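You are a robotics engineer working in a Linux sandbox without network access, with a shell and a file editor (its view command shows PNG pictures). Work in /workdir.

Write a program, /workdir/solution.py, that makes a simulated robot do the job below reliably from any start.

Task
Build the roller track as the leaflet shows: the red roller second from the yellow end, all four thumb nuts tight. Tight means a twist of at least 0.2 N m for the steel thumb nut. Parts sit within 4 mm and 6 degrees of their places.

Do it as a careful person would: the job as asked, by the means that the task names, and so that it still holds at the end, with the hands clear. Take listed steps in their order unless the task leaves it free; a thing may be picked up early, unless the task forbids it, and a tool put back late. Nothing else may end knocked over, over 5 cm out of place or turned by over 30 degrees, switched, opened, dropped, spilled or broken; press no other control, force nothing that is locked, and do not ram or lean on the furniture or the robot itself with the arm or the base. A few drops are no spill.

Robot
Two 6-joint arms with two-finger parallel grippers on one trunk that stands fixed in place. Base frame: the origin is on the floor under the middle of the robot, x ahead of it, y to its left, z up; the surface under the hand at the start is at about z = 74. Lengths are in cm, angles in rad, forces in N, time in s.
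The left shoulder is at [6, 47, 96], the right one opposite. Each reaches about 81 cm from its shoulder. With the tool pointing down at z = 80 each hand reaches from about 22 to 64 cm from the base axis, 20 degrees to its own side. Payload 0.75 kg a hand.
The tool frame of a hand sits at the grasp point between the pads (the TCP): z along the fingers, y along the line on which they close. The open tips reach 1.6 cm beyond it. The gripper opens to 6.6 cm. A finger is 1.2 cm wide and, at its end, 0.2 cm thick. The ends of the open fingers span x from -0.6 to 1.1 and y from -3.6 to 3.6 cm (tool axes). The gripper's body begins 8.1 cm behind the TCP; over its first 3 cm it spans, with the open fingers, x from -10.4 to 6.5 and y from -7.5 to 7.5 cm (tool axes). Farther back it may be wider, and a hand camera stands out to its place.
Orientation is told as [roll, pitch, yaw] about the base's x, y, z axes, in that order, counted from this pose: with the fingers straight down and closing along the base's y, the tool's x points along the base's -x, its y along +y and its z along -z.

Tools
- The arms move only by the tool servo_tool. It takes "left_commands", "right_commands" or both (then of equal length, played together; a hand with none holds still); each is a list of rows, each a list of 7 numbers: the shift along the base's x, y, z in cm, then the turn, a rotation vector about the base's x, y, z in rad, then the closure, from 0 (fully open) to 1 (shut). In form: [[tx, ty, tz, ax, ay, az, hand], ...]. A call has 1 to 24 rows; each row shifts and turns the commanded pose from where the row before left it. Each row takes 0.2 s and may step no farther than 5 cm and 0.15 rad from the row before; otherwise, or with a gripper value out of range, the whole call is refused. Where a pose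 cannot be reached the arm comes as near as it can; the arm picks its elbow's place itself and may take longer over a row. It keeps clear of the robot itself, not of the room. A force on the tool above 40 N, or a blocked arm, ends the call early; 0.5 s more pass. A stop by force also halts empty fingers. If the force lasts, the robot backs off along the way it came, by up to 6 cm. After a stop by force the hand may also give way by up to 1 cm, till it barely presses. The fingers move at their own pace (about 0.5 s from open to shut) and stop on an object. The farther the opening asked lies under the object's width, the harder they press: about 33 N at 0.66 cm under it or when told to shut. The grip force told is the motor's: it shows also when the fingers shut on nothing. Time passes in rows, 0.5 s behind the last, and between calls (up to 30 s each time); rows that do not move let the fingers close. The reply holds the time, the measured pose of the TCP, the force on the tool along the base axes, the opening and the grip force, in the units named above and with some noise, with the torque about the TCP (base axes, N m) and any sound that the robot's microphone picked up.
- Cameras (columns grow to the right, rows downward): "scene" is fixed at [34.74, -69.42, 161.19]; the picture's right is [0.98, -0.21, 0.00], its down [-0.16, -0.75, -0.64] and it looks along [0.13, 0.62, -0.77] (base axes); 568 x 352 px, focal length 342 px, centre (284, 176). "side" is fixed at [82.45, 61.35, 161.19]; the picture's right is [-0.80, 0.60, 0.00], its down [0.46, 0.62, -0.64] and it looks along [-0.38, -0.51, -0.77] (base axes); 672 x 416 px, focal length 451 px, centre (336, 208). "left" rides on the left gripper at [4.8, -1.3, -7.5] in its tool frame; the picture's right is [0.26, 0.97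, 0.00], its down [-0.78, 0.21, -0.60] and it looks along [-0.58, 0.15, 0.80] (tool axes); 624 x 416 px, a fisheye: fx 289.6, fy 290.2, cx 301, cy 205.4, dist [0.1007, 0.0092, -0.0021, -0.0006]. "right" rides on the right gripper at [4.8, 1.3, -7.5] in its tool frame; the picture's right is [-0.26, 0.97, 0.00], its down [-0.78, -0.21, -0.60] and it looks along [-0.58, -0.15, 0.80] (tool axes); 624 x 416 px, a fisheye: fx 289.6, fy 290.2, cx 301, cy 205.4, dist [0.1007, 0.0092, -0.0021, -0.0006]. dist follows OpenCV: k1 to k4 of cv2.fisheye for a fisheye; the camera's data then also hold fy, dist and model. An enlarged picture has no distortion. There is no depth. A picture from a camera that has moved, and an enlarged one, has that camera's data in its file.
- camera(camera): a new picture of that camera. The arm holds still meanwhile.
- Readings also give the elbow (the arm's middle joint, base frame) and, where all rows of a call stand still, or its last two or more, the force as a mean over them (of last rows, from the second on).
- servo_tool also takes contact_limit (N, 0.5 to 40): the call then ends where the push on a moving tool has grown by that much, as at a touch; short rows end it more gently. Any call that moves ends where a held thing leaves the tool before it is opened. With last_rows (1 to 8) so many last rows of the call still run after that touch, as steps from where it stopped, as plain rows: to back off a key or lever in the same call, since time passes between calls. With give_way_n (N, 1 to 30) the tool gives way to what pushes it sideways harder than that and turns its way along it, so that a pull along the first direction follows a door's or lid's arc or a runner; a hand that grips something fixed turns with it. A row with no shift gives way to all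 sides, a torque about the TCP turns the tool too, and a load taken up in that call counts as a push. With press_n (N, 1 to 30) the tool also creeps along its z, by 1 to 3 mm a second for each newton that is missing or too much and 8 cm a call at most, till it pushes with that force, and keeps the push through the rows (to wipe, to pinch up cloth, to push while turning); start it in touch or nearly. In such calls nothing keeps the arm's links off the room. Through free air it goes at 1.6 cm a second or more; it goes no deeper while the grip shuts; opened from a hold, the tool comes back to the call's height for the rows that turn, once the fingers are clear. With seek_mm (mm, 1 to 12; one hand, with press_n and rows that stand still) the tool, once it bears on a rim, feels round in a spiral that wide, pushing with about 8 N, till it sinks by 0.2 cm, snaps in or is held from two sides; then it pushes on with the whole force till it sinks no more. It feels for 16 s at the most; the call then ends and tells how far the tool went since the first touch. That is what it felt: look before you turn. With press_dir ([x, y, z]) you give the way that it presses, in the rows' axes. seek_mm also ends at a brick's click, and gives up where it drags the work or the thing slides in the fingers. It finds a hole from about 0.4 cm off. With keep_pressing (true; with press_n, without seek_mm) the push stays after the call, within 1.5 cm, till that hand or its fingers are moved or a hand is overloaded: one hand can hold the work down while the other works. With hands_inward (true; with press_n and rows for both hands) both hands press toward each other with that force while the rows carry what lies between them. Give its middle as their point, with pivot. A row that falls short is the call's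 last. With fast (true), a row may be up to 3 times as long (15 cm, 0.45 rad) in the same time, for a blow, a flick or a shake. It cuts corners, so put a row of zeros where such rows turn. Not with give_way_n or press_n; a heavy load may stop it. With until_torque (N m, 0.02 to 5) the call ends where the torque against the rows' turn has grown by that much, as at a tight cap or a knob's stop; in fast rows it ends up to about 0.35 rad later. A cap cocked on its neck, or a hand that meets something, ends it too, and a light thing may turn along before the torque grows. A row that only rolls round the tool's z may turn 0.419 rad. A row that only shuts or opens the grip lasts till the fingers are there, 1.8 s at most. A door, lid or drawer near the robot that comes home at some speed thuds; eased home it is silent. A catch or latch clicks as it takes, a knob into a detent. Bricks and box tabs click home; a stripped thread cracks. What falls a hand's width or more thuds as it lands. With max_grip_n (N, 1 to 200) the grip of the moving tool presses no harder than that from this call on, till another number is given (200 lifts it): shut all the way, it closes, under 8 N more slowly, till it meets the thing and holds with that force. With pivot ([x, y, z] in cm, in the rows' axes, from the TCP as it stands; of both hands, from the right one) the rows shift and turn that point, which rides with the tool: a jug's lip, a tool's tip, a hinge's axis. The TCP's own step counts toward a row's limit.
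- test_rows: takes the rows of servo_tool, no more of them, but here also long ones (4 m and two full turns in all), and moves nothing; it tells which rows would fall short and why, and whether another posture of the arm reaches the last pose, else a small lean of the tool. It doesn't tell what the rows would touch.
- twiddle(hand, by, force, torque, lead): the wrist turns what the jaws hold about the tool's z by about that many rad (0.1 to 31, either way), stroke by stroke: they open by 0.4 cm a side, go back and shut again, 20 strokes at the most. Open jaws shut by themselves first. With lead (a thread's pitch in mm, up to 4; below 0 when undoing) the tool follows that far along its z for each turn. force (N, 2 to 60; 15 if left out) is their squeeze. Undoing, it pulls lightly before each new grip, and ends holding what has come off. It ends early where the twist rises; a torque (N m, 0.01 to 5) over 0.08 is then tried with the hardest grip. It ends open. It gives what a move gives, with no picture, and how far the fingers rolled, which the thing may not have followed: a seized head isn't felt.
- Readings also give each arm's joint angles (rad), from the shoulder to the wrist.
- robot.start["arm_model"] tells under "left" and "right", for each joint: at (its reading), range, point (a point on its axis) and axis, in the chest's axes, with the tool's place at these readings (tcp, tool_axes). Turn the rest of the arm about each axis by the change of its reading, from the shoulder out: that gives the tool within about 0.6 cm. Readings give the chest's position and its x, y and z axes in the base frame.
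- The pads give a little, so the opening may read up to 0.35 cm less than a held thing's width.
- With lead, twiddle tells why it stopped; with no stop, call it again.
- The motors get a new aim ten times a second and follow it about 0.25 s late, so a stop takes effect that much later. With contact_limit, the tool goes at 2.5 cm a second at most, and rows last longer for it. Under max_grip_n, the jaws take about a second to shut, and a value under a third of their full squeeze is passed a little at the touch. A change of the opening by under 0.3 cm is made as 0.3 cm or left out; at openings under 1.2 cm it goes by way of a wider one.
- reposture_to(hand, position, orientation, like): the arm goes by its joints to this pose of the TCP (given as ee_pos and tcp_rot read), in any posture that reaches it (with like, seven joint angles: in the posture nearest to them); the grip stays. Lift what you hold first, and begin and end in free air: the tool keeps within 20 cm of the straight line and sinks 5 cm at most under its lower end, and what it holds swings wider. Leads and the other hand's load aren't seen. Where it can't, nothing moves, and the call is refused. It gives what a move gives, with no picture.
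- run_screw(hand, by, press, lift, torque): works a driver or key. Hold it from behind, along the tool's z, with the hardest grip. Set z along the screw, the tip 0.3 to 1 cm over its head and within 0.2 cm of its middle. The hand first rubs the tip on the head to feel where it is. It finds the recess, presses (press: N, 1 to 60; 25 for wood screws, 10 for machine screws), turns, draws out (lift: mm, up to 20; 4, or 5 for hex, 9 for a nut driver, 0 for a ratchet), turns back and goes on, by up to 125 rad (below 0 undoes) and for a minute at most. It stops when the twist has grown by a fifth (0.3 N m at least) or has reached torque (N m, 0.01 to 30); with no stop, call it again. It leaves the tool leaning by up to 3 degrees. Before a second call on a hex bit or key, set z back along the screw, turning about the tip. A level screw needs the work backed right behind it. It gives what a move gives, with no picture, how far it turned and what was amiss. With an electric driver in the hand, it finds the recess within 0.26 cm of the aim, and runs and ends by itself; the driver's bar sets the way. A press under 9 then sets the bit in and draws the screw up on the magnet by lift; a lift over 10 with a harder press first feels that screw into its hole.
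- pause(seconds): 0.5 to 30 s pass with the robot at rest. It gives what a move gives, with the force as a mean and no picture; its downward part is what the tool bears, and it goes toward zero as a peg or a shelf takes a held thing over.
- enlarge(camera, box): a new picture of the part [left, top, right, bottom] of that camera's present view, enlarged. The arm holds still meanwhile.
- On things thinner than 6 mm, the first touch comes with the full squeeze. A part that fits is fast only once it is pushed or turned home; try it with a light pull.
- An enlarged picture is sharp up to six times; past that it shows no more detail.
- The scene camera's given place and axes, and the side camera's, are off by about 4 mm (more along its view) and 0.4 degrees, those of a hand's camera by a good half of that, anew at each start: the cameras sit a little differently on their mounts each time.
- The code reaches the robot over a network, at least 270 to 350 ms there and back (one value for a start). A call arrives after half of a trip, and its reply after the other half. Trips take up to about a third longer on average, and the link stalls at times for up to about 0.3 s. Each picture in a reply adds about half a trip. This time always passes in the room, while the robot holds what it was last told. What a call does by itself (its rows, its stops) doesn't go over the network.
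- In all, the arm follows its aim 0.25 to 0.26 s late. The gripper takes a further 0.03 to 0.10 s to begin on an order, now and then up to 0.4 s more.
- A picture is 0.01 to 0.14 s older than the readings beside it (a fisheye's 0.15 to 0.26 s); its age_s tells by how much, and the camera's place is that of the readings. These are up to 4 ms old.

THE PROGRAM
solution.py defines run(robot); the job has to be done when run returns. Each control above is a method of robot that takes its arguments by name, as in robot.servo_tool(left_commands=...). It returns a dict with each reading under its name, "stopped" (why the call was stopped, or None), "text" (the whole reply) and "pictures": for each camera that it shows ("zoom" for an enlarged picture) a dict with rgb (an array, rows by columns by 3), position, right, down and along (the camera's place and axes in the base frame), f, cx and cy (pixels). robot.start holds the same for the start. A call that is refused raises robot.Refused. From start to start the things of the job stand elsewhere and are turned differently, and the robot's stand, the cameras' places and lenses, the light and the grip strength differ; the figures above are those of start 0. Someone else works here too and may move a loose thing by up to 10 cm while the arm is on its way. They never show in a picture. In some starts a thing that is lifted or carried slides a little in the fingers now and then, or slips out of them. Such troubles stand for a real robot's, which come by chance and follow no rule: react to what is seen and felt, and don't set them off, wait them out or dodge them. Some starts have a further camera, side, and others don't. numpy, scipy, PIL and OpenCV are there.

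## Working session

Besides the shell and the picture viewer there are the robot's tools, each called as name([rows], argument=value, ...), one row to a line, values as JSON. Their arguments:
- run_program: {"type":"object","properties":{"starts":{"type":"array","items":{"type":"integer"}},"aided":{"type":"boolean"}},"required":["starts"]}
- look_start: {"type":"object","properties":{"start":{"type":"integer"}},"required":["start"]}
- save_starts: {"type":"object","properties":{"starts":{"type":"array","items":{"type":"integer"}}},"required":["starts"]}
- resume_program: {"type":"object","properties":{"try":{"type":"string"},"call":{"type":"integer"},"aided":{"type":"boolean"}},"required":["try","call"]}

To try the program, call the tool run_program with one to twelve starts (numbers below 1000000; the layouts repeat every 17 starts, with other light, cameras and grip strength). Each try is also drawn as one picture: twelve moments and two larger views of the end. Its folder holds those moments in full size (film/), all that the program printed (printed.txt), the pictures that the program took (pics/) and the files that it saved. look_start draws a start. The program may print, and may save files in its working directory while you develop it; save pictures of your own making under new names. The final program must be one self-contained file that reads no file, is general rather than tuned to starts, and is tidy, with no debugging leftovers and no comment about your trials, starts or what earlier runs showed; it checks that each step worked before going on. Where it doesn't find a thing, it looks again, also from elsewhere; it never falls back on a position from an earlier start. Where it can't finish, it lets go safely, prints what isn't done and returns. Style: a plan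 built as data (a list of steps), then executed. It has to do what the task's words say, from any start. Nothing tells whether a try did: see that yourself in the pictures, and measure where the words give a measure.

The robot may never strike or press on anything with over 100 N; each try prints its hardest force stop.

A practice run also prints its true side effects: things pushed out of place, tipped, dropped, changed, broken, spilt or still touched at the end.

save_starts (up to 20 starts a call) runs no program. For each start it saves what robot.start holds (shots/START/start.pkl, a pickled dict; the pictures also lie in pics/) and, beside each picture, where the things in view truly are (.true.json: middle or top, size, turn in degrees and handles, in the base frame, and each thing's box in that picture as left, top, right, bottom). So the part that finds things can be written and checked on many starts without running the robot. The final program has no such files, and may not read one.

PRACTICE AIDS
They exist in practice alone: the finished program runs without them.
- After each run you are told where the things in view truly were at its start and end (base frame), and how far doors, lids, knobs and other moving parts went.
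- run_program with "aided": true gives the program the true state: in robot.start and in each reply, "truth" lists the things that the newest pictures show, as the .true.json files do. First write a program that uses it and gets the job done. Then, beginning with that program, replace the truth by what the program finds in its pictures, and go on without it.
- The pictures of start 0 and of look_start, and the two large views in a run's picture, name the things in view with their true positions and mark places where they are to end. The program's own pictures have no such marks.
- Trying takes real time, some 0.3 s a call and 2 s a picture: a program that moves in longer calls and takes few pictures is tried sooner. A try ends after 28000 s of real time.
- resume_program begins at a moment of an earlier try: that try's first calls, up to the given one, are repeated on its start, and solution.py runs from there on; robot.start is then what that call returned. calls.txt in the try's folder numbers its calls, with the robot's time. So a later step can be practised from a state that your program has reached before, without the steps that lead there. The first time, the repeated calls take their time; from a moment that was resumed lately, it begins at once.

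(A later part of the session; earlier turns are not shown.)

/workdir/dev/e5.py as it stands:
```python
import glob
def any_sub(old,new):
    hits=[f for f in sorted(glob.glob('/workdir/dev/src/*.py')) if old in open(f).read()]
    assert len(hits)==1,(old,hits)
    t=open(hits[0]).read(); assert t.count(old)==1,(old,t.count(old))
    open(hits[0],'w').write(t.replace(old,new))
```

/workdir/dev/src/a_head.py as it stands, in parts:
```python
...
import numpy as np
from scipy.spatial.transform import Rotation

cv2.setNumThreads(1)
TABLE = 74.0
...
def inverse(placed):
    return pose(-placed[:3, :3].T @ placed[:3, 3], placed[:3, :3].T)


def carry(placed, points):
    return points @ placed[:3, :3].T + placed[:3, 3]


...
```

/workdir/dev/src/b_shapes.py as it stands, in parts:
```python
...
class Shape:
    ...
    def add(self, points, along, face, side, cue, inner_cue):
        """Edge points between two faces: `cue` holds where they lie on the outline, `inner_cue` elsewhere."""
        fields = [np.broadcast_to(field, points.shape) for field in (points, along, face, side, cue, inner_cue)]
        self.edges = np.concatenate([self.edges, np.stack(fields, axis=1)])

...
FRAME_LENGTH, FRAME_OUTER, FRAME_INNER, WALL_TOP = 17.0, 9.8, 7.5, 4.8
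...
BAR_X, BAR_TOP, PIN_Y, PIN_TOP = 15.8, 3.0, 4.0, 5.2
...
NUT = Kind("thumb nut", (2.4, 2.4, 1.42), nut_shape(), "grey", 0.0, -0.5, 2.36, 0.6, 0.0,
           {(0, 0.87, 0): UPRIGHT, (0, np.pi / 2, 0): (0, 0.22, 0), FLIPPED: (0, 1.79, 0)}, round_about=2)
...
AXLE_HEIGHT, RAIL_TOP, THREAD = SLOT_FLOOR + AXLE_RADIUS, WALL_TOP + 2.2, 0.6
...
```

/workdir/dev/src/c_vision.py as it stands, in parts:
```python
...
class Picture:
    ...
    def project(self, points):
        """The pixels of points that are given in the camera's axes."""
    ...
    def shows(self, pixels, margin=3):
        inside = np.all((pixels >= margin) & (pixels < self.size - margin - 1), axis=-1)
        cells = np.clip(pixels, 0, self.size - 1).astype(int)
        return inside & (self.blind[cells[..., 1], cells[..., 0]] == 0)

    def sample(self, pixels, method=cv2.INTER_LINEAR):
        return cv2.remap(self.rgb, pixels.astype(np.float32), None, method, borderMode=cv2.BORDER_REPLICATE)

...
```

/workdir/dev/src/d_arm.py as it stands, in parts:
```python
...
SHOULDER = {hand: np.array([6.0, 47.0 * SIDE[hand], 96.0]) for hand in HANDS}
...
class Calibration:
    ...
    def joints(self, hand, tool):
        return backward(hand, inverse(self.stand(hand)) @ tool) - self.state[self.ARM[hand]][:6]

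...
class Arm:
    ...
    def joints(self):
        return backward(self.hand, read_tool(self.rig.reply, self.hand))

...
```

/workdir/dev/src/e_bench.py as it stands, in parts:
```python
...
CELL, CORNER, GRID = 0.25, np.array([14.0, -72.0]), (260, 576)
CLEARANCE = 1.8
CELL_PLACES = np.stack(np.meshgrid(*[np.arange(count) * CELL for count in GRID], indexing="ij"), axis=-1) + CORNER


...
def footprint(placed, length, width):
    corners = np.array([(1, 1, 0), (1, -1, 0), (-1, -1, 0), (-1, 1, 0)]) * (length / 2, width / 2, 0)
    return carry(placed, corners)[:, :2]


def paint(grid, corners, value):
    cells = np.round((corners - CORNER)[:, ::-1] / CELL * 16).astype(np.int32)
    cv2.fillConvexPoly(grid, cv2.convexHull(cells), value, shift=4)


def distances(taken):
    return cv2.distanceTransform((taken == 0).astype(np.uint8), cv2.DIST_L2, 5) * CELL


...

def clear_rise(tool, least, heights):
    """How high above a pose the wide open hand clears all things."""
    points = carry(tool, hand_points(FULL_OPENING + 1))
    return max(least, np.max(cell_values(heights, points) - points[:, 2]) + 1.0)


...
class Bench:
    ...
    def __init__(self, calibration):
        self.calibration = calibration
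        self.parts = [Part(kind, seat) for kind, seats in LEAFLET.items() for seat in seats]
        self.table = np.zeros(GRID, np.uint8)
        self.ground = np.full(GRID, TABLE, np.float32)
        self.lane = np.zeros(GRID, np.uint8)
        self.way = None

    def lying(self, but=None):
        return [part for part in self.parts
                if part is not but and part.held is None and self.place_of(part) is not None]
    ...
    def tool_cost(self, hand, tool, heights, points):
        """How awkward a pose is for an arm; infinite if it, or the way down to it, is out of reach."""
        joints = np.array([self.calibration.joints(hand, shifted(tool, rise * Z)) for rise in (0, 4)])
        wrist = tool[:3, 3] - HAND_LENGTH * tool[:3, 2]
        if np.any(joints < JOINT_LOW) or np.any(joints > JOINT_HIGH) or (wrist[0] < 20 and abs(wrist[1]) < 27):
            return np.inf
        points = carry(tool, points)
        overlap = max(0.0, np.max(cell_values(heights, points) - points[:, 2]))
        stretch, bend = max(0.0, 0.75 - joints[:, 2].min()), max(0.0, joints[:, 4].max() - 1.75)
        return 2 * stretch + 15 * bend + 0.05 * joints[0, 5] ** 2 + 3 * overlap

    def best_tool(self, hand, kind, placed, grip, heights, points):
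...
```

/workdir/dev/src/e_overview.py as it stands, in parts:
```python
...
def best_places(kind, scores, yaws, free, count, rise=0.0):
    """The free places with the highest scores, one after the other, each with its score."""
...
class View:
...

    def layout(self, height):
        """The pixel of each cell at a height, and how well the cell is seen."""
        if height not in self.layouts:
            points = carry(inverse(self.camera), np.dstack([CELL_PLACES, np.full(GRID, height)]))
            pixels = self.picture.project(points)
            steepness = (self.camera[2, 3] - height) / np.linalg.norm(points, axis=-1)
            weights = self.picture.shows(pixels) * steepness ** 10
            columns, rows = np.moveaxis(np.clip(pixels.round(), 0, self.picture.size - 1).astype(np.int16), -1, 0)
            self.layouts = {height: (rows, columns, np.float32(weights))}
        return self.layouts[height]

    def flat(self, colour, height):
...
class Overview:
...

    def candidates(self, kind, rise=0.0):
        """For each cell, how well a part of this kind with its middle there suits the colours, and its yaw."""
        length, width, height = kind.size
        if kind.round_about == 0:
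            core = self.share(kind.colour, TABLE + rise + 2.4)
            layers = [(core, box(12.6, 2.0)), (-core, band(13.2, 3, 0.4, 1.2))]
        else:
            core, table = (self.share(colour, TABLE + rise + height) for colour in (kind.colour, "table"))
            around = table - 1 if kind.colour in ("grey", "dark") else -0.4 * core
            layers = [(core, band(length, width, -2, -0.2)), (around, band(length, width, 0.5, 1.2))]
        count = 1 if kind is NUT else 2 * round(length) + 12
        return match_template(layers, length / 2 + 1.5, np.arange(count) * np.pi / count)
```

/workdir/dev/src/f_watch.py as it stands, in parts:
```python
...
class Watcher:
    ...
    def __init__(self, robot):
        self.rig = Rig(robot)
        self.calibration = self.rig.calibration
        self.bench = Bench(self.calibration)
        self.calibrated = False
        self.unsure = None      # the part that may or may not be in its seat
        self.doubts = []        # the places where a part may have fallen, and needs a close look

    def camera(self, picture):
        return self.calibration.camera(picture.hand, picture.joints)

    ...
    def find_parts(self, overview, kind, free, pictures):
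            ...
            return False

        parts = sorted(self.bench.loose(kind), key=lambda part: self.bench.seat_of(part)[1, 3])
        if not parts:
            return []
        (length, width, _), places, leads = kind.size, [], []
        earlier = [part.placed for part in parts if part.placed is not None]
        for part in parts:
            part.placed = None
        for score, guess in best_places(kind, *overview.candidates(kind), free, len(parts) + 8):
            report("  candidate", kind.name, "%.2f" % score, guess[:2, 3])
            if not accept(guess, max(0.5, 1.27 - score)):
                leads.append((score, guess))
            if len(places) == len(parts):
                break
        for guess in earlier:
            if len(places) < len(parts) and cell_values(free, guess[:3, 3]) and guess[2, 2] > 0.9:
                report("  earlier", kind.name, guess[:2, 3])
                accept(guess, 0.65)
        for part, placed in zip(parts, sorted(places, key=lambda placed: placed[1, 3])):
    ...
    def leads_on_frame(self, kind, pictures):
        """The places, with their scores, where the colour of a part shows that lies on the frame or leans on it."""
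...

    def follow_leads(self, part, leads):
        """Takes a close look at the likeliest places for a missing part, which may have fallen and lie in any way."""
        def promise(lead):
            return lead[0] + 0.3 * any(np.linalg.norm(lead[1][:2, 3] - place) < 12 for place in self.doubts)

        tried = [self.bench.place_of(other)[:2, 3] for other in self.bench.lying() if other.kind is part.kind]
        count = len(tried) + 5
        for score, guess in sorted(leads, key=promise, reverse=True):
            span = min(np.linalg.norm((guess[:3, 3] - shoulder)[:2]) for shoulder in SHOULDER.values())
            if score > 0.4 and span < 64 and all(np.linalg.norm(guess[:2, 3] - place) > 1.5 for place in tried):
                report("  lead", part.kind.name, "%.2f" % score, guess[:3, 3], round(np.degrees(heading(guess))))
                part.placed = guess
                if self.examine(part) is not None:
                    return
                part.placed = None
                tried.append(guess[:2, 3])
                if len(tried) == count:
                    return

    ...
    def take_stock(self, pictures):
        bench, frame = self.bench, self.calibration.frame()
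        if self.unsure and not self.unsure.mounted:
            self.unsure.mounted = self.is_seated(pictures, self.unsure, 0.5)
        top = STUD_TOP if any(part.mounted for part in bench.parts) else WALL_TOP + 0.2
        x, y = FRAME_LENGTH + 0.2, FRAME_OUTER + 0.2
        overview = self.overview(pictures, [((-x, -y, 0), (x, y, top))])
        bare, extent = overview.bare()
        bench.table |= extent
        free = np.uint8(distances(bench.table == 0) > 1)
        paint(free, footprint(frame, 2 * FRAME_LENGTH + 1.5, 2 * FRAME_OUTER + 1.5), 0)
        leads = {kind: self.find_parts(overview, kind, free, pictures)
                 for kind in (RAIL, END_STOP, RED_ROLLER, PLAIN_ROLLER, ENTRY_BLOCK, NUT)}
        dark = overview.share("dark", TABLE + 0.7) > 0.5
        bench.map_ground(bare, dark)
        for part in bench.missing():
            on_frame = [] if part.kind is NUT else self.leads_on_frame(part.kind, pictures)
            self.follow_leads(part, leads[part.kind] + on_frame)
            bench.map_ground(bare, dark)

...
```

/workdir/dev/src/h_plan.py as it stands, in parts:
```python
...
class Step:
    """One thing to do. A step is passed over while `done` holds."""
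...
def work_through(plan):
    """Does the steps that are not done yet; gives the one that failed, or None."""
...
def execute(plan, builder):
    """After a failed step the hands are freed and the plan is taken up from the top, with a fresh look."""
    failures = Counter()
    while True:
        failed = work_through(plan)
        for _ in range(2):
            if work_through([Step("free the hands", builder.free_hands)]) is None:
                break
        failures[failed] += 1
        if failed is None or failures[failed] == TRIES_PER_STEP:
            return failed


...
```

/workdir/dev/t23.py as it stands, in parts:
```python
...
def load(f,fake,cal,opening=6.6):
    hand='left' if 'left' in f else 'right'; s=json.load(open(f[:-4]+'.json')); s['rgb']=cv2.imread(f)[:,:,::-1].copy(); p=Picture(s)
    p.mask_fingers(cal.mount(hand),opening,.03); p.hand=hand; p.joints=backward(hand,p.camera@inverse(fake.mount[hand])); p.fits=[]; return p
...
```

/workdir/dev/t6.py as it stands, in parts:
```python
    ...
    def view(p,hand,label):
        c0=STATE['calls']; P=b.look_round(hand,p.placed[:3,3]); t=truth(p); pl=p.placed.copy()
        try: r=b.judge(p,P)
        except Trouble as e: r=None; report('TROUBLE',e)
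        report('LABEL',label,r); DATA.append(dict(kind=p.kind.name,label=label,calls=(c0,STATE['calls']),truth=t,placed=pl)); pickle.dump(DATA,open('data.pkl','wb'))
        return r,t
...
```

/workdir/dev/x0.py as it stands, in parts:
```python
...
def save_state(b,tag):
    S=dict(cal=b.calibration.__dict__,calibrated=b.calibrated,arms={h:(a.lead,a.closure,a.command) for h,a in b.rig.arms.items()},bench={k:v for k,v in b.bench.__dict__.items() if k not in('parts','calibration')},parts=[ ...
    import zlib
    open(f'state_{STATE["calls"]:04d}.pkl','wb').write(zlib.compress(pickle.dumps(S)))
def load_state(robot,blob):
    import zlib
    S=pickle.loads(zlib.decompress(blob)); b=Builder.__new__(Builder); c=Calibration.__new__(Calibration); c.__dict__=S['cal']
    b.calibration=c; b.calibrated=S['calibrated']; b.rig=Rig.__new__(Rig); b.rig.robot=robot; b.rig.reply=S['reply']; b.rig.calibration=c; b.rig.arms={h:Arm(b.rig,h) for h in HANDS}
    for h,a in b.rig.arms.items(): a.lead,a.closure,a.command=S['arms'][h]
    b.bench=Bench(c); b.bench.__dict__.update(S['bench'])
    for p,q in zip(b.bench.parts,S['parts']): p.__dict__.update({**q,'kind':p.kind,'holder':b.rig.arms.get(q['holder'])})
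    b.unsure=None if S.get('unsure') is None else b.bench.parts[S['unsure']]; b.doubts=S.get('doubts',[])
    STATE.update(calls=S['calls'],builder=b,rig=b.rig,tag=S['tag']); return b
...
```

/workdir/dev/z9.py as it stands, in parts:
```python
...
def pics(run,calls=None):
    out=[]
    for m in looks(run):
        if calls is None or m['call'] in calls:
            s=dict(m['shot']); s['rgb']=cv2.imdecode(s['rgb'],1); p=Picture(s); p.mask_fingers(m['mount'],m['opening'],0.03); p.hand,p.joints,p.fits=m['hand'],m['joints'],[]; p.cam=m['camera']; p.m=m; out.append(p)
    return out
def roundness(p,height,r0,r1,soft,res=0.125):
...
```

```bash
cd /workdir/dev; cat > z11.py <<'E'
from fk import *
from z9 import pics
import pickle,time
S=pickle.load(open('/tmp/late.pkl','rb'))
seen=set(); pick=[]
for s in S:
    key=(s[0],)
    if key in seen or not [t for t in s[2] if t['centre'][2]<81] or s[0].startswith(('021','022')): continue
    seen.add(key); pick.append(s)
pick.append([s for s in S if s[0]=='023_start417' and s[1][0]==1004][0])
FINE=np.stack(np.meshgrid(*[np.arange(2*c)*CELL/2 for c in GRID],indexing='ij'),-1)+CORNER
o=np.arange(-12,13)*CELL/2; k=o[:,None]+1j*o; m=(abs(k)>.2)&(abs(k)<1.4); K=m*(k/np.maximum(abs(k),1e-6))**2/m.sum()
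M=np.float32((abs(k)<1.5)/(abs(k)<1.5).sum())
def tens(p,h):
    pts=carry(inverse(p.cam),np.dstack([FINE,np.full(FINE.shape[:2],h)])); px=p.project(pts)
    w=np.float32(p.shows(px)*((p.cam[2,3]-h)/np.linalg.norm(pts,axis=-1))**4)
    im=cv2.GaussianBlur(np.log(p.sample(px)+12),(0,0),0.7)
    g=cv2.Sobel(im,-1,0,1,scale=.25)+1j*cv2.Sobel(im,-1,1,0,scale=.25)
    t=(g*g).mean(2); t=t/(np.abs(t)+.04**2)
    return t*w,w
def f(a,k): return cv2.filter2D(np.float32(a),-1,np.float32(k))
out=[]
for run,calls,nuts in pick:
    P=pics(run,calls); R={}
    for h in (75.1,76.1,79.5):
        T,W=map(sum,zip(*[tens(p,h) for p in P])); T=T/(W+0.05)
        rad=f(T.real,K.real)+f(T.imag,K.imag); an=np.hypot(f(T.real,M),f(T.imag,M))
        half=[f(T.real,K.real*s)+f(T.imag,K.imag*s) for a in np.arange(4)*np.pi/4 for s in [2*(np.abs(np.cos(np.angle(k)-a))>.707)]]
        R[h]=(rad[::2,::2],an[::2,::2],np.min(half,0)[::2,::2])
    out.append((run,calls[0],nuts,R,P[0].m['frame'],P[0].m['parts'])); print(run,flush=True)
pickle.dump(out,open('/tmp/round.pkl','wb'))
E
time python z11.py
cat > z12.py <<'E'
from fk import *
out=pickle.load(open('/tmp/round.pkl','rb'))
for name,fn in (('rad',lambda r,a,h:r),('rad-.3an',lambda r,a,h:r-.3*a),('rad-.6an',lambda r,a,h:r-.6*a),('half',lambda r,a,h:h)):
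    print(name)
    for run,call,nuts,R,frame,parts in out:
        inner=np.zeros(GRID,np.uint8); outer=inner.copy()
        paint(inner,footprint(frame,28,14),1); paint(outer,footprint(frame,2*FRAME_LENGTH+1.6,2*FRAME_OUTER+1.6),1)
        reach=np.min([np.linalg.norm(CELL_PLACES-s[:2],axis=-1) for s in SHOULDER.values()],0)<64
        reach&=CELL_PLACES[...,0]>20
        s=np.where(inner,fn(*R[79.5]),np.where(outer,0,np.maximum(fn(*R[75.1]),fn(*R[76.1]))))*reach
        pk=(s==cv2.dilate(s,np.ones((11,11))))&(s>0.02); L=sorted(zip(-s[pk],map(tuple,CELL_PLACES[pk])))
        true=[t for t in nuts if t['centre'][2]<81]; res=[]; cl=[(-v,p) for v,p in L if all(np.linalg.norm(np.subtract(p,t['centre'][:2]))>1.5 for t in true)]
        for t in true:
            v=max([-v for v,p in L if np.linalg.norm(np.subtract(p,t['centre'][:2]))<0.9],default=0)
            res.append('%.2f/%d(t%d)'%(v,sum(c>v for c,_ in cl),t['tilt']))
        print('  ',run,res,'clutter',['%.2f %s'%(c,np.round(p).astype(int)) for c,p in cl[:3]])
E
python z12.py
```

```text
023_start416
023_start417
023_start422
023_start424
023_start426
027_start431
027_start435
027_start437
029_start440
029_start441
029_start444
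029_start445
029_start447
029_start449
029_start451
037_start2002
023_start417
rad
   023_start416 ['0.54/0(t0)', '0.57/0(t0)', '0.59/0(t0)'] clutter ['0.36 [39 12]', '0.35 [39 -2]', '0.34 [40  2]']
   023_start417 ['0.00/370(t0)', '0.74/0(t0)', '0.00/370(t0)', '0.67/0(t0)'] clutter ['0.37 [40 -2]', '0.37 [40  2]', '0.36 [40  7]']
   023_start422 ['0.56/0(t0)', '0.54/0(t0)'] clutter ['0.38 [44  8]', '0.36 [44  3]', '0.35 [44 13]']
   023_start424 ['0.66/0(t0)', '0.00/372(t90)', '0.65/0(t0)'] clutter ['0.37 [39 -2]', '0.34 [39 -8]', '0.34 [28  8]']
   023_start426 ['0.64/0(t0)'] clutter ['0.36 [33 -2]', '0.35 [45  7]', '0.35 [45 -2]']
   027_start431 ['0.66/0(t0)', '0.00/460(t0)', '0.61/0(t0)'] clutter ['0.36 [44 -2]', '0.36 [44 12]', '0.35 [44  2]']
   027_start435 ['0.53/0(t0)', '0.59/0(t0)', '0.59/0(t0)', '0.67/0(t0)'] clutter ['0.36 [27 62]', '0.36 [39 -6]', '0.35 [25 62]']
   027_start437 ['0.53/0(t0)', '0.59/0(t0)', '0.49/0(t0)', '0.60/0(t0)'] clutter ['0.37 [40  8]', '0.35 [40 -2]', '0.35 [40  2]']
   029_start440 ['0.58/0(t0)'] clutter ['0.38 [40  8]', '0.37 [40  3]', '0.35 [40 -2]']
   029_start441 ['0.47/0(t180)', '0.65/0(t0)'] clutter ['0.35 [40  2]', '0.34 [28  2]', '0.34 [28 -2]']
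   029_start444 ['0.51/0(t0)', '0.55/0(t0)', '0.61/0(t0)', '0.60/0(t0)'] clutter ['0.39 [ 34 -32]', '0.38 [ 52 -42]', '0.38 [28  6]']
   029_start445 ['0.56/0(t0)', '0.64/0(t0)', '0.59/0(t0)', '0.53/0(t0)'] clutter ['0.37 [ 54 -42]', '0.36 [ 34 -44]', '0.35 [40 -2]']
   029_start447 ['0.50/0(t0)', '0.64/0(t0)', '0.46/0(t0)', '0.65/0(t0)'] clutter ['0.38 [44 12]', '0.37 [44  7]', '0.35 [44  2]']
   029_start449 ['0.55/0(t0)', '0.64/0(t0)', '0.44/0(t0)', '0.63/0(t0)'] clutter ['0.35 [40 -2]', '0.35 [52 65]', '0.35 [39  8]']
   029_start451 ['0.00/367(t0)', '0.73/0(t0)', '0.00/367(t0)', '0.64/0(t0)'] clutter ['0.37 [40 -2]', '0.37 [40  8]', '0.36 [40  2]']
   037_start2002 ['0.36/2(t180)', '0.38/0(t31)', '0.48/0(t34)'] clutter ['0.36 [44  9]', '0.36 [44  4]', '0.36 [33  0]']
   023_start417 ['0.39/0(t90)'] clutter ['0.38 [40  8]', '0.37 [40  2]', '0.37 [40 -2]']
rad-.3an
   023_start416 ['0.52/0(t0)', '0.56/0(t0)', '0.58/0(t0)'] clutter ['0.31 [ 34 -60]', '0.26 [39 12]', '0.26 [39 -2]']
   023_start417 ['0.00/280(t0)', '0.73/0(t0)', '0.00/280(t0)', '0.66/0(t0)'] clutter ['0.30 [40 -2]', '0.28 [40  2]', '0.28 [40 -8]']
   023_start422 ['0.55/0(t0)', '0.53/0(t0)'] clutter ['0.28 [44  8]', '0.27 [26 66]', '0.26 [44 13]']
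   023_start424 ['0.66/0(t0)', '0.00/288(t90)', '0.64/0(t0)'] clutter ['0.27 [40 -8]', '0.27 [39 -2]', '0.24 [40  2]']
   023_start426 ['0.64/0(t0)'] clutter ['0.33 [31 62]', '0.32 [26 62]', '0.31 [33 62]']
   027_start431 ['0.65/0(t0)', '0.00/332(t0)', '0.60/0(t0)'] clutter ['0.31 [32 62]', '0.30 [30 61]', '0.29 [28 61]']
   027_start435 ['0.53/0(t0)', '0.59/0(t0)', '0.59/0(t0)', '0.67/0(t0)'] clutter ['0.35 [27 62]', '0.34 [25 62]', '0.32 [30 62]']
   027_start437 ['0.52/0(t0)', '0.59/0(t0)', '0.48/0(t0)', '0.59/0(t0)'] clutter ['0.27 [40  8]', '0.27 [40 -2]', '0.26 [40 -8]']
   029_start440 ['0.57/0(t0)'] clutter ['0.28 [40  8]', '0.27 [40  3]', '0.26 [22 62]']
   029_start441 ['0.43/0(t180)', '0.64/0(t0)'] clutter ['0.28 [28 -2]', '0.27 [40  2]', '0.26 [39 -8]']
   029_start444 ['0.50/0(t0)', '0.55/0(t0)', '0.60/0(t0)', '0.59/0(t0)'] clutter ['0.33 [ 28 -29]', '0.33 [ 57 -45]', '0.30 [26 52]']
   029_start445 ['0.55/0(t0)', '0.63/0(t0)', '0.58/0(t0)', '0.50/0(t0)'] clutter ['0.31 [ 60 -41]', '0.28 [ 54 -42]', '0.28 [ 28 -45]']
   029_start447 ['0.49/0(t0)', '0.63/0(t0)', '0.44/0(t0)', '0.64/0(t0)'] clutter ['0.33 [30 61]', '0.32 [26 61]', '0.31 [28 62]']
   029_start449 ['0.54/0(t0)', '0.64/0(t0)', '0.43/0(t0)', '0.62/0(t0)'] clutter ['0.31 [30 52]', '0.29 [58 68]', '0.27 [40 -2]']
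   029_start451 ['0.00/267(t0)', '0.72/0(t0)', '0.00/267(t0)', '0.64/0(t0)'] clutter ['0.28 [40 -2]', '0.28 [40  8]', '0.27 [41  2]']
   037_start2002 ['0.31/0(t180)', '0.34/0(t31)', '0.45/0(t34)'] clutter ['0.27 [44  9]', '0.26 [44  4]', '0.25 [44 -6]']
   023_start417 ['0.36/0(t90)'] clutter ['0.29 [40 -2]', '0.29 [40  8]', '0.29 [40  2]']
rad-.6an
   023_start416 ['0.50/0(t0)', '0.55/0(t0)', '0.58/0(t0)'] clutter ['0.29 [ 34 -60]', '0.23 [ 30 -60]', '0.22 [ 32 -60]']
   023_start417 ['0.00/146(t0)', '0.72/0(t0)', '0.00/146(t0)', '0.65/0(t0)'] clutter ['0.23 [41 -2]', '0.23 [20 62]', '0.22 [40 -8]']
   023_start422 ['0.54/0(t0)', '0.52/0(t0)'] clutter ['0.24 [33 71]', '0.24 [31 72]', '0.22 [26 66]']
   023_start424 ['0.65/0(t0)', '0.00/149(t90)', '0.64/0(t0)'] clutter ['0.21 [40 -8]', '0.20 [40 -2]', '0.19 [26 70]']
   023_start426 ['0.63/0(t0)'] clutter ['0.33 [31 62]', '0.30 [26 62]', '0.29 [33 62]']
   027_start431 ['0.65/0(t0)', '0.00/175(t0)', '0.60/0(t0)'] clutter ['0.31 [32 61]', '0.30 [30 61]', '0.28 [28 62]']
   027_start435 ['0.52/0(t0)', '0.59/0(t0)', '0.58/0(t0)', '0.66/0(t0)'] clutter ['0.34 [27 62]', '0.32 [25 62]', '0.31 [30 62]']
   027_start437 ['0.52/0(t0)', '0.59/0(t0)', '0.47/0(t0)', '0.59/0(t0)'] clutter ['0.21 [27 70]', '0.20 [24 71]', '0.19 [ 63 -36]']
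   029_start440 ['0.56/0(t0)'] clutter ['0.23 [22 62]', '0.21 [27 70]', '0.19 [60 40]']
   029_start441 ['0.39/0(t180)', '0.64/0(t0)'] clutter ['0.21 [28 -2]', '0.20 [26 69]', '0.20 [22  1]']
   029_start444 ['0.50/0(t0)', '0.54/0(t0)', '0.59/0(t0)', '0.59/0(t0)'] clutter ['0.31 [ 57 -45]', '0.30 [ 28 -29]', '0.27 [26 52]']
   029_start445 ['0.54/0(t0)', '0.63/0(t0)', '0.57/0(t0)', '0.46/0(t0)'] clutter ['0.28 [ 60 -41]', '0.25 [ 28 -45]', '0.23 [21 62]']
   029_start447 ['0.48/0(t0)', '0.62/0(t0)', '0.42/0(t0)', '0.63/0(t0)'] clutter ['0.33 [30 61]', '0.31 [28 62]', '0.31 [26 61]']
   029_start449 ['0.53/0(t0)', '0.63/0(t0)', '0.42/0(t0)', '0.62/0(t0)'] clutter ['0.28 [30 52]', '0.26 [58 68]', '0.23 [ 30 -55]']
   029_start451 ['0.00/130(t0)', '0.72/0(t0)', '0.51/0(t0)', '0.63/0(t0)'] clutter ['0.21 [41  2]', '0.21 [24 55]', '0.20 [ 63 -38]']
   037_start2002 ['0.26/0(t180)', '0.29/0(t31)', '0.41/0(t34)'] clutter ['0.21 [ 29 -60]', '0.21 [ 29 -57]', '0.21 [ 34 -59]']
   023_start417 ['0.32/0(t90)'] clutter ['0.25 [40 -2]', '0.24 [20 62]', '0.23 [40  8]']
half
   023_start416 ['0.53/0(t0)', '0.55/0(t0)', '0.61/0(t0)'] clutter ['0.32 [ 34 -60]', '0.26 [ 30 -60]', '0.25 [21 66]']
   023_start417 ['0.00/157(t0)', '0.75/0(t0)', '0.00/157(t0)', '0.68/0(t0)'] clutter ['0.30 [20 62]', '0.29 [23 62]', '0.28 [ 30 -36]']
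   023_start422 ['0.57/0(t0)', '0.55/0(t0)'] clutter ['0.29 [26 66]', '0.24 [23 64]', '0.24 [26 64]']
   023_start424 ['0.69/0(t0)', '0.00/167(t90)', '0.67/0(t0)'] clutter ['0.23 [21 62]', '0.20 [58 38]', '0.20 [39 -2]']
   023_start426 ['0.66/0(t0)'] clutter ['0.35 [31 62]', '0.30 [26 62]', '0.30 [38 62]']
   027_start431 ['0.69/0(t0)', '0.00/208(t0)', '0.63/0(t0)'] clutter ['0.32 [32 62]', '0.31 [30 61]', '0.29 [28 62]']
   027_start435 ['0.54/0(t0)', '0.60/0(t0)', '0.61/0(t0)', '0.69/0(t0)'] clutter ['0.36 [25 62]', '0.34 [27 62]', '0.33 [30 62]']
   027_start437 ['0.52/0(t0)', '0.62/0(t0)', '0.48/0(t0)', '0.61/0(t0)'] clutter ['0.23 [21 62]', '0.21 [22 35]', '0.21 [22 61]']
   029_start440 ['0.61/0(t0)'] clutter ['0.29 [22 62]', '0.20 [60 40]', '0.19 [22 66]']
   029_start441 ['0.47/0(t180)', '0.66/0(t0)'] clutter ['0.24 [21 62]', '0.22 [22  1]', '0.21 [ 32 -64]']
   029_start444 ['0.51/0(t0)', '0.57/0(t0)', '0.64/0(t0)', '0.61/0(t0)'] clutter ['0.30 [ 29 -29]', '0.30 [ 57 -45]', '0.27 [ 34 -32]']
   029_start445 ['0.55/0(t0)', '0.66/0(t0)', '0.60/0(t0)', '0.53/0(t0)'] clutter ['0.29 [21 62]', '0.25 [ 60 -41]', '0.25 [ 31 -35]']
   029_start447 ['0.50/0(t0)', '0.64/0(t0)', '0.45/0(t0)', '0.65/0(t0)'] clutter ['0.34 [30 61]', '0.33 [26 61]', '0.31 [28 62]']
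   029_start449 ['0.54/0(t0)', '0.67/0(t0)', '0.45/0(t0)', '0.66/0(t0)'] clutter ['0.29 [30 52]', '0.28 [58 68]', '0.26 [ 30 -54]']
   029_start451 ['0.00/154(t0)', '0.74/0(t0)', '0.00/154(t0)', '0.65/0(t0)'] clutter ['0.25 [20 62]', '0.24 [ 30 -65]', '0.24 [ 30 -36]']
   037_start2002 ['0.33/0(t180)', '0.31/0(t31)', '0.44/0(t34)'] clutter ['0.22 [ 48 -25]', '0.22 [ 32 -60]', '0.22 [26 63]']
   023_start417 ['0.33/0(t90)'] clutter ['0.30 [20 62]', '0.29 [23 62]', '0.25 [ 30 -65]']
real	1m52.113s
user	1m45.348s
sys	0m4.840s
```

```bash
cd /workdir/dev; cp -r src old/src_final2; cat > p40.py <<'E'
from e5 import any_sub
any_sub("from scipy.spatial.transform import Rotation\n","from scipy.signal import fftconvolve\nfrom scipy.spatial.transform import Rotation\n")
# poses near the robot's own body
any_sub('''def clear_rise(tool, least, heights):''','''def crowding(tool):
    """By how much the wrist and its motor come too near to the edge of the plate that carries the arms."""
    x, _, z = carry(tool, np.array([(-0.8, 0, -10.5), (-9.1, 0, -12.9)])).T
    return max(0.0, *((9.3, 4.5) - np.hypot(np.maximum(x - 16.8, 0), np.maximum(np.abs(z - 82.5) - 1, 0))))


def clear_rise(tool, least, heights):''')
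any_sub('''        self.way = None

''','''        self.way = None
        self.shunned = []       # the tool's poses in which a step has failed more than once

''')
any_sub('''        stretch, bend = max(0.0, 0.75 - joints[:, 2].min()), max(0.0, joints[:, 4].max() - 1.75)
        return 2 * stretch + 15 * bend + 0.05 * joints[0, 5] ** 2 + 3 * overlap
''','''        stretch = max(0.0, 0.75 - joints[:, 2].min())
        bend = max(0.0, joints[:, 4].max() - 1.75, (0.65 - joints[:, 4].min()) / 5)
        shunned = any(np.all(np.abs(tool - other) < (0.3, 0.3, 0.3, 3.5)) for other in self.shunned)
        return 2 * stretch + 15 * bend + 0.05 * joints[0, 5] ** 2 + 3 * overlap + 2 * crowding(tool) + 1.5 * shunned
''')
any_sub('''        failed = work_through(plan)
        for _ in range(2):
            if work_through([Step("free the hands", builder.free_hands)]) is None:
                break
        failures[failed] += 1
''','''        failed = work_through(plan)
        failures[failed] += 1
        if failures[failed] > 1:
            builder.bench.shunned += [arm.tool for arm in builder.rig.arms.values()]
        for _ in range(2):
            if work_through([Step("free the hands", builder.free_hands)]) is None:
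                break
''')
# roundness
any_sub('''CELL_PLACES = np.stack(np.meshgrid(*[np.arange(count) * CELL for count in GRID], indexing="ij"), axis=-1) + CORNER
''','''FINE_PLACES = np.dstack(np.meshgrid(*[np.arange(2 * count) * CELL / 2 for count in GRID], indexing="ij")) + CORNER
CELL_PLACES = FINE_PLACES[::2, ::2].copy()
''')
any_sub('''    def layout(self, height):
        """The pixel of each cell at a height, and how well the cell is seen."""
        if height not in self.layouts:
            points = carry(inverse(self.camera), np.dstack([CELL_PLACES, np.full(GRID, height)]))
            pixels = self.picture.project(points)
            steepness = (self.camera[2, 3] - height) / np.linalg.norm(points, axis=-1)
            weights = self.picture.shows(pixels) * steepness ** 10
            columns, rows = np.moveaxis(np.clip(pixels.round(), 0, self.picture.size - 1).astype(np.int16), -1, 0)
            self.layouts = {height: (rows, columns, np.float32(weights))}
        return self.layouts[height]
''','''    def sight(self, places, height):
        """The pixels of places at a height, and how steeply they are seen from above: 0 where they are not."""
        points = carry(inverse(self.camera), np.dstack([places, np.full(places.shape[:2], height)]))
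        pixels = self.picture.project(points)
        return pixels, self.picture.shows(pixels) * (self.camera[2, 3] - height) / np.linalg.norm(points, axis=-1)

    def layout(self, height):
        """The pixel of each cell at a height, and how well the cell is seen."""
        if height not in self.layouts:
            pixels, steepness = self.sight(CELL_PLACES, height)
            columns, rows = np.moveaxis(np.clip(pixels.round(), 0, self.picture.size - 1).astype(np.int16), -1, 0)
            self.layouts = {height: (rows, columns, np.float32(steepness ** 10))}
        return self.layouts[height]

    def edges(self, height):
        """The edges at a height, on half cells, as complex numbers with twice their angle; and their weights."""
        pixels, steepness = self.sight(FINE_PLACES, height)
        smooth = cv2.GaussianBlur(np.log(self.picture.sample(pixels) + 12), (0, 0), 0.7)
        edges = np.mean((cv2.Sobel(smooth, -1, 0, 1) + 1j * cv2.Sobel(smooth, -1, 1, 0)) ** 2, axis=2)
        return np.array([edges / (np.abs(edges) + 0.025) * steepness ** 4, steepness ** 4])
''')
any_sub('''    def candidates(self, kind, rise=0.0):''','''    def roundness(self, height):
        """For each cell at a height, how well the edges near it close round it, as those of a nut do."""
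        edges, weights = sum(view.edges(height) for view in self.views)
        offsets = np.arange(-12, 13) * CELL / 2
        spokes = offsets[:, None] + 1j * offsets
        disc = (np.abs(spokes) > 0.2) & (np.abs(spokes) < 1.4)
        bent, straight = (fftconvolve(edges / (weights + 0.05), pattern / disc.sum(), "same")[::2, ::2]
                          for pattern in (disc * np.exp(-2j * np.angle(spokes)), disc))
        return np.float32(2.2 * bent.real - 1.1 * np.abs(straight))

    def candidates(self, kind, rise=0.0):''')
any_sub('''    def follow_leads(self, part, leads):
        """Takes a close look at the likeliest places for a missing part, which may have fallen and lie in any way."""
        def promise(lead):
            return lead[0] + 0.3 * any(np.linalg.norm(lead[1][:2, 3] - place) < 12 for place in self.doubts)
''','''    def leads_by_roundness(self, pictures):
        """The places, with their scores, where the round edges of a nut show: near the table, or on the rollers."""
        overview, frame = self.overview(pictures, []), self.calibration.frame()
        low, high = np.uint8(distances(self.bench.table == 0) > 1), np.zeros(GRID, np.uint8)
        paint(high, footprint(frame, 2 * BAR_X - 4, 2 * FRAME_INNER - 1.5), 1)
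        paint(low, footprint(frame, 2 * FRAME_LENGTH + 1.5, 2 * FRAME_OUTER + 1.5), 0)
        return [lead for rise, free, count in ((0.0, low | high, 12), (AXLE_HEIGHT, high, 3)) for lead in
                best_places(NUT, overview.roundness(TABLE + rise + 1.3), np.zeros(GRID), free, count, rise)]

    def follow_leads(self, part, leads):
        """Takes a close look at the likeliest places for a missing part, which may have fallen and lie in any way."""
        def promise(lead):
            score, guess = lead
            return score + 0.3 * any(np.linalg.norm(guess[:2, 3] - place) < 12 for place in self.doubts) \\
                - 0.25 * sum(np.linalg.norm(guess[:3, 3] - place) < 2 for place in self.misses)
''')
any_sub('''                part.placed = None
                tried.append(guess[:2, 3])
''','''                part.placed = None
                tried.append(guess[:2, 3])
                self.misses.append(guess[:3, 3])
''')
any_sub('''        self.doubts = []        # the places where a part may have fallen, and needs a close look
''','''        self.doubts = []        # the places where a part may have fallen, and needs a close look
        self.misses = []        # the places where a close look has found nothing
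''')
any_sub('''            on_frame = [] if part.kind is NUT else self.leads_on_frame(part.kind, pictures)
            self.follow_leads(part, leads[part.kind] + on_frame)
''','''            more = self.leads_by_roundness(pictures) if part.kind is NUT else self.leads_on_frame(part.kind, pictures)
            self.follow_leads(part, leads[part.kind] + more)
''')
E
python p40.py; sed -i "s/b.doubts=S.get('doubts',\[\])/b.doubts=S.get('doubts',[]); b.misses=S.get('misses',[])/; s/doubts=b.doubts,/doubts=b.doubts,misses=b.misses,/" x0.py; sed -n 70,200p src/c_vision.py; cat ld.py; grep -n "righting" src/*.py; cat ../runs/037_start2002/report.txt | cut -c1-220 | tail -70; tail -3 ../runs/037_start2002/calls.txt | cut -c1-200; ls ../runs/037_start2002
```

```text
        for low, high in boxes:
            cuts = np.linspace(low[0], high[0], int((high[0] - low[0]) / 6) + 2)
            for ends in zip(cuts, cuts[1:]):
                result.mask(carry(placed, np.array(list(itertools.product(ends, *np.c_[low[1:], high[1:]])))))
        return result

    def mask_fingers(self, mount, opening, margin):
        for piece, side in itertools.product(FINGER, (-1, 1)):
            self.mask(carry(inverse(mount), (piece + opening / 2 * Y) * (1, side, 1)))
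        width = 2 * round(margin * self.focal[0]) + 1
        self.blind = cv2.dilate(self.blind, cv2.getStructuringElement(cv2.MORPH_ELLIPSE, (width, width)))
        if self.fisheye:
            columns, rows = np.meshgrid(*map(np.arange, self.size))
            self.blind[np.hypot(columns - self.centre[0], rows - self.centre[1]) > 355] = 1


@dataclass
class Fit:
    """A body's pose in the camera's axes, what the picture tells of it, and the share of its edges that showed."""
    placed: np.ndarray
    information: np.ndarray
    quality: float
    count: int


class Outline:
    """The edges of a shape as they should appear in a picture."""

    def __init__(self, picture, shape, placed, obstacles):
        self.picture = picture
        points, along, off, cue = shape.seen_from(inverse(placed)[:3, 3])
        in_camera = carry(placed, points)
        pixels = picture.project(in_camera)
        keep = picture.shows(pixels) & (in_camera[:, 2] > 0.5)
        for obstacle, where in obstacles:
            keep &= ~obstacle.hides(carry(inverse(where), in_camera), inverse(where)[:3, 3])
        self.points, self.cue, self.pixels = points[keep], cue[keep], pixels[keep]
        self.along = unit(picture.project(carry(placed, self.points + 0.01 * along[keep])) - self.pixels)
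        across = self.along[:, ::-1] * (-1, 1)
        outward = picture.project(carry(placed, self.points + 0.01 * off[keep])) - self.pixels
        self.across = across * np.where(dot(across, outward) < 0, -1, 1)[:, None]

    def profiles(self, reach):
        """Across each edge: the offsets, how well the change there suits the cue, and how strong it is."""
        offsets = np.arange(-reach - 2, reach + 2.01, 0.5)
        line = self.pixels[:, None] + offsets[:, None] * self.across[:, None]
        colours = sum(self.picture.sample(line + step * self.along[:, None]) for step in (-1.3, 0, 1.3)) / 3
        fall = colours[:, :-4] - colours[:, 4:]
        relative = fall / (colours[:, :-4] + colours[:, 4:] + 24) * 2
        suits = np.where(self.cue.any(axis=1)[:, None], dot(relative, self.cue[:, None]),
                         np.linalg.norm(relative, axis=2) / 2)
        return offsets[2:-2], suits, np.linalg.norm(fall, axis=2)

    def match(self, reach):
        """For each edge point, how far off the most likely edge in the picture lies, and whether there is one."""
        offsets, suits, strength = self.profiles(reach)
        signal = strength if reach <= 2 else suits
        peak = (signal[:, 1:-1] >= signal[:, :-2]) & (signal[:, 1:-1] > signal[:, 2:]) & (suits[:, 1:-1] > 0.04)
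        score = peak * np.sqrt(np.clip(suits[:, 1:-1], 0, 0.5)) * np.exp(-(offsets[1:-1] / reach) ** 2)
        best, rows = score.argmax(axis=1), np.arange(len(score))
        before, at, after = (signal[rows, best + step] for step in range(3))
        found = score[rows, best] > 0
        return offsets[best + 1] + found * 0.25 * (before - after) / np.minimum(before - 2 * at + after, -1e-6), found


def pixel_slopes(picture, placed, points):
    """How the pixels of a body's points move with a twist of that body."""
    here = picture.project(carry(placed, points))
    nudged = [picture.project(carry(placed @ from_twist(step), points)) for step in np.eye(6) * 1e-4]
    return np.stack([there - here for there in nudged], axis=-1) / 1e-4


def fit_shape(picture, shape, guess, looseness, reaches=(6, 4, 2.5, 1.5, 1.5), obstacles=(), start=None):
    """Moves a shape from its guessed pose, as far as the covariance allows, until it lies on the picture's edges."""
    prior = np.linalg.inv(looseness)
    placed = guess if start is None else start
    for reach in reaches:
        outline = Outline(picture, shape, placed, obstacles)
        if len(outline.points) < 12:
            return Fit(guess, np.zeros((6, 6)), 0.0, 0)
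        offsets, found = outline.match(reach)
        points, across = outline.points[found], outline.across[found]
        slopes = np.einsum("pij,pi->pj", pixel_slopes(picture, placed, points), across)
        miss, scale = -offsets[found], max(0.5, 0.35 * reach)
        strayed, step = to_twist(inverse(guess) @ placed), np.zeros(6)
        for _ in range(5):
            weights = 1 / (1 + ((miss + slopes @ step) / scale) ** 2) ** 2 / (2 * scale) ** 2
            information = (slopes.T * weights) @ slopes
            step = -np.linalg.solve(information + prior, (slopes.T * weights) @ miss + prior @ strayed)
        placed = placed @ from_twist(step)
    hits = np.sum(np.abs(miss + slopes @ step) < 1.0)
    return Fit(placed, information, hits / len(found), len(found))


def search_shape(picture, shape, guess, looseness, obstacles=(), draws=2500, tries=4, enough=0.75):
    """Like fit_shape, for a guess that may be far off: draws poses by the covariance and fits the likeliest."""
    outline = Outline(picture, shape, guess, obstacles)
    if len(outline.points) < 12:
        return Fit(guess, np.zeros((6, 6)), 0.0, 0)
    few = np.linspace(0, len(outline.points) - 1, min(len(outline.points), 220)).astype(int)
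    slopes = pixel_slopes(picture, guess, outline.points[few]) @ np.linalg.cholesky(looseness)
    width = np.sqrt(np.mean(np.sum(slopes ** 2, axis=(1, 2))))
    if width < 2.5:
        return fit_shape(picture, shape, guess, looseness, obstacles=obstacles)
    random = np.random.default_rng(0)
    steps = 1.3 * random.normal(size=(draws, 6))
    for blur, keep in ((max(1.5, width / 7), 40), (max(1.2, width / 14), 12), (1.0, 12)):
        pixels = outline.pixels[few] + np.einsum("pij,dj->dpi", slopes, steps)
        score = picture.edge_score(pixels, outline.across[few], outline.cue[few], blur) - 0.001 * dot(steps, steps)
        likeliest = np.argsort(-score)[:keep]
        found, places = steps[likeliest], pixels[likeliest]
        steps = np.r_[found, np.repeat(found, 400 // keep + 20, axis=0)]
        steps[keep:] += random.normal(size=steps[keep:].shape) * 0.9 * blur / width
    best, tried = None, []
    for step, place in zip(found, places):
        if len(tried) < tries and all(np.abs(place - other).mean() > 2 for other in tried):
            tried.append(place)
            start = guess @ from_twist(np.linalg.cholesky(looseness) @ step)
            fit = fit_shape(picture, shape, guess, looseness, (7, 5, 3.5, 2.5, 1.5, 1.5), obstacles, start)
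            best = fit if best is None or fit.quality > best.quality else best
            if best.quality > enough:
                break
    return best
import glob,pickle,sys,time
for f in sorted(glob.glob('/workdir/dev/src/*.py')): exec(compile(open(f).read(),f,'exec'))
from mont import *
np.set_printoptions(precision=2,suppress=True,linewidth=200)
def draw(p,shape,T,obst=(),sc=1,im=None,col=(255,0,255)):
    if im is None:
        im=np.clip(p.rgb,0,255).astype(np.uint8)[:,:,::-1].copy(); 
        im=cv2.resize(im,None,fx=sc,fy=sc,interpolation=cv2.INTER_CUBIC)
        cs,_=cv2.findContours(cv2.resize(p.blind,None,fx=sc,fy=sc,interpolation=0),cv2.RETR_LIST,cv2.CHAIN_APPROX_SIMPLE); cv2.drawContours(im,cs,-1,(0,200,0),1)
    if shape is not None:
        o=Outline(p,shape,T,obst)
        for u in o.pixels: cv2.circle(im,tuple(np.round(((u+.5)*sc-.5)*16).astype(int)),9,col,-1,cv2.LINE_AA,4)
    return im
def plot(series,w=900,h=260,title=''):
    im=np.full((h,w,3),255,np.uint8); lo=min(np.min(s) for s in series); hi=max(np.max(s) for s in series)+1e-9
    for s,c in zip(series,[(0,0,0),(0,0,255),(255,0,0),(0,160,0),(200,0,200),(0,150,200)]):
        P=np.c_[np.linspace(30,w-10,len(s)),h-15-(np.array(s)-lo)/(hi-lo)*(h-30)].astype(np.int32); cv2.polylines(im,[P],False,c,1,cv2.LINE_AA)
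        for p in P: cv2.circle(im,tuple(p),2,c,-1)
    cv2.putText(im,'%.1f %s'%(hi,title),(0,12),0,.45,(0,0,0)); cv2.putText(im,'%.1f'%lo,(0,h-3),0,.45,(0,0,0)); return im
src/b_shapes.py:207:    righting: dict      # the ways it can lie tipped, each with the way to lay it down so that it gets nearer to upright
src/b_shapes.py:231:        placed, grips, upended = self.tipped(0, 0, 0, lie), [], ON_END in (lie, self.righting.get(lie))
src/b_shapes.py:257:    righting = {ON_SIDE: (0.57, 0, 0)} if size[2] < 3 else {ON_SIDE: ON_END, ON_END: UPRIGHT}
src/b_shapes.py:258:    return Kind(name, size, shape, colour, offset, size[2] / 2 - bite, 2.13, entry, hole_x, righting)
src/e_bench.py:224:            turned, turning, turned_room = options(hand, laid(spots, kind.righting.get(lie, UPRIGHT)))
src/f_watch.py:136:        for lie in (UPRIGHT, *(lie for lie in kind.righting if lie != ON_END)):
src/f_watch.py:165:        report("  examine", kind.name, ["%.2f" % max([q for q, b, _ in scored if a == b], default=0) for a in (UPRIGHT, *kind.righting)], placed[:3, 3], 100 * placed[2, :3])
  26 1149.2   part thumb nut q 0.87 n 97 [-0.2  1.5  0.5  0.3 -0.6 -0. ]
  26 1149.2   holes 1.00
  32 1157.0    opening 2.37 32.6 [-1.1  0.9 -0.5]
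  33 1157.0   held thumb nut q 0.88 n 80 [-0.   0.4  0.2  1.6  5.1 -0.2] [0.1 0.  1.3] holes 1.00
  33 1157.0    carry 10 [77.9 78.2 78.6 78.6 78.6 78.6 78.6 78.6 78.6 78.6]
  94 1282.7   frame right q 0.76 n 639 [-1.  -0.4 -0.7  0.3 -1.8  3.4]
  94 1282.7   frame left q 0.61 n 523 [ 1.8  1.6 -0.2  3.3 -1.1  0.1]
  94 1282.7   frame left q 0.67 n 500 [ 1.1 -0.   0.7  1.8 -1.  -5.5]
  94 1282.7   frame left q 0.85 n 408 [ 0.6 -0.5 -0.4 -0.9 -0.1 -3.3]
  94 1282.7   frame right q 0.84 n 503 [-0.6  0.1 -0.2  0.3  0.6 -1. ]
  94 1282.7   frame right q 0.78 n 499 [ 0.3 -0.6  0.1  0.2 -0.9  2.6]
  94 1282.7   frame right q 0.69 n 272 [-1.   0.   1.7  2.3  2.3  3.1]
  94 1282.7   frame left q 0.65 n 209 [-0.1 -1.6  0.1 -0.7  0.1 -2.3]
  94 1282.7   frame right q 0.77 n 201 [ 0.   1.  -0.   0.4 -0.3 -1.3]
  94 1282.7   candidate thumb nut 0.56 [44.8 42.8]
  94 1282.7   part thumb nut q 0.36 n 96 [ 1.4 -2.6  0.   0.  -0.   0. ]
  94 1282.7   candidate thumb nut 0.56 [45.5 26.5]
  94 1282.7   part thumb nut q 0.30 n 100 [ 0.7  1.3  0.   0.1 -0.1 -0. ]
  94 1282.7   candidate thumb nut 0.55 [54.5 43. ]
  94 1282.7   part thumb nut q 0.31 n 96 [ 1.3 -1.  -0.  -0.1  0.1 -0. ]
  94 1282.7   candidate thumb nut 0.54 [ 73.8 -17.2]
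  94 1282.7   part thumb nut q 0.43 n 113 [ 1.7  1.5  0.1  0.   0.2 -0. ]
  94 1282.7   candidate thumb nut 0.53 [ 57.2 -17. ]
  94 1282.7   part thumb nut q 0.28 n 104 [ 0.9  2.1  0.  -0.2 -0.  -0. ]
  94 1282.7   candidate thumb nut 0.51 [ 58.5 -32. ]
  94 1282.7   part thumb nut q 0.29 n 106 [ 1.2  3.6 -0.1 -0.1 -0.  -0. ]
  94 1282.7   candidate thumb nut 0.51 [73.8 22.8]
  94 1282.7   part thumb nut q 0.37 n 113 [ 0.5 -3.3 -0.   0.1  0.1  0. ]
  94 1282.7   candidate thumb nut 0.50 [ 49.2 -32.8]
  94 1282.7   part thumb nut q 0.45 n 98 [ 2.4 -3.7 -0.1 -0.1 -0.1  0. ]
  94 1282.7   candidate thumb nut 0.50 [ 47.8 -18. ]
  94 1282.7   part thumb nut q 0.38 n 96 [ 0.9  4.3 -0.  -0.3  0.   0. ]
  94 1282.7   candidate thumb nut 0.48 [55. 28.]
  94 1282.7   part thumb nut q 0.21 n 100 [ 2.9  0.6  0.  -0.   0.  -0. ]
  94 1282.7   candidate thumb nut 0.41 [70.2 69.8]
  94 1282.7   part thumb nut q 0.20 n 113 [-0.9 -2.1 -0.3  0.1 -0.1 -0. ]
  94 1282.7   earlier thumb nut [ 51.8 -26. ]
  94 1282.7   part thumb nut q 0.71 n 101 [-1.9 14.8 -0.5 -0.5  0.   0. ]
  94 1282.7   earlier thumb nut [38.5 20.1]
  94 1282.7   part thumb nut q 0.87 n 54 [-1.8 -0.2 -0.1 -0.1  0.   0. ]
 119 1320.8   frame left q 0.68 n 499 [-1.1  0.2 -1.   0.5  5.6 -0.7]
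 119 1320.8   frame right q 0.83 n 415 [-0.2 -1.6  0.1  0.1 -1.3  9. ]
 119 1320.8   frame left q 0.74 n 416 [-0.1  0.7  0.2  1.5  1.  -1.4]
 119 1320.8   frame right q 0.84 n 334 [-0.8 -0.6  0.2 -1.7  2.8 -1.4]
 119 1320.8   candidate thumb nut 0.57 [44.8 42.8]
 119 1320.8   part thumb nut q 0.35 n 96 [ 0.2 -1.5  0.   0.   0.   0. ]
 119 1320.8   candidate thumb nut 0.55 [54.5 43. ]
 119 1320.8   part thumb nut q 0.32 n 96 [ 1.4 -0.8 -0.  -0.1  0.1  0. ]
 119 1320.8   candidate thumb nut 0.55 [ 47.8 -17.8]
 119 1320.8   part thumb nut q 0.39 n 96 [ 1.5  2.2 -0.  -0.1  0.1  0. ]
 119 1320.8   candidate thumb nut 0.54 [ 57.2 -16.8]
 119 1320.8   part thumb nut q 0.26 n 103 [ 0.2  0.1 -0.  -0.1  0.   0. ]
 119 1320.8   candidate thumb nut 0.54 [45.5 26.8]
 119 1320.8   part thumb nut q 0.33 n 98 [ 1.9 -0.5  0.   0.1 -0.1  0. ]
 119 1320.8   candidate thumb nut 0.52 [ 73.8 -17.2]
 119 1320.8   part thumb nut q 0.35 n 114 [ 3.3 -2.3  0.  -0.1 -0.1 -0. ]
 119 1320.8   candidate thumb nut 0.50 [73.8 22.8]
 119 1320.8   part thumb nut q 0.40 n 112 [ 0.3 -3.7 -0.1  0.   0.3 -0. ]
 119 1320.8   candidate thumb nut 0.49 [55. 28.]
 119 1320.8   part thumb nut q 0.31 n 101 [ 1.4 -5.4 -0.1  0.1  0.1 -0. ]
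 119 1320.8   candidate thumb nut 0.47 [ 49.2 -32.8]
 119 1320.8   part thumb nut q 0.28 n 105 [-1.   5.3 -0.1 -0.4 -0.1 -0. ]
 119 1320.8   candidate thumb nut 0.46 [ 58.8 -32.2]
 119 1320.8   part thumb nut q 0.29 n 108 [-1.9  7.6 -0.3 -0.1 -0.  -0. ]
 119 1320.8   candidate thumb nut 0.36 [44.8 39. ]
 119 1320.8   part thumb nut q 0.25 n 97 [ 1.7  5.8 -0.1 -0.1  0.  -0. ]
 119 1320.8   earlier thumb nut [ 50.9 -24.8]
 119 1320.8   part thumb nut q 0.68 n 100 [ 0.5  1.  -0.  -0.4  0.3 -0. ]
 119 1320.8   earlier thumb nut [38.3 20.1]
 119 1320.8   part thumb nut q 0.90 n 69 [ 0.   1.2 -0.2 -0.3 -0.1  0. ]
754 1319.0 s camera
755 1320.8 s servo_tool
756 1321.1 s camera
calls.txt
film
film.png
looks.pkl
pics
printed.txt
report.txt
solution.py
```

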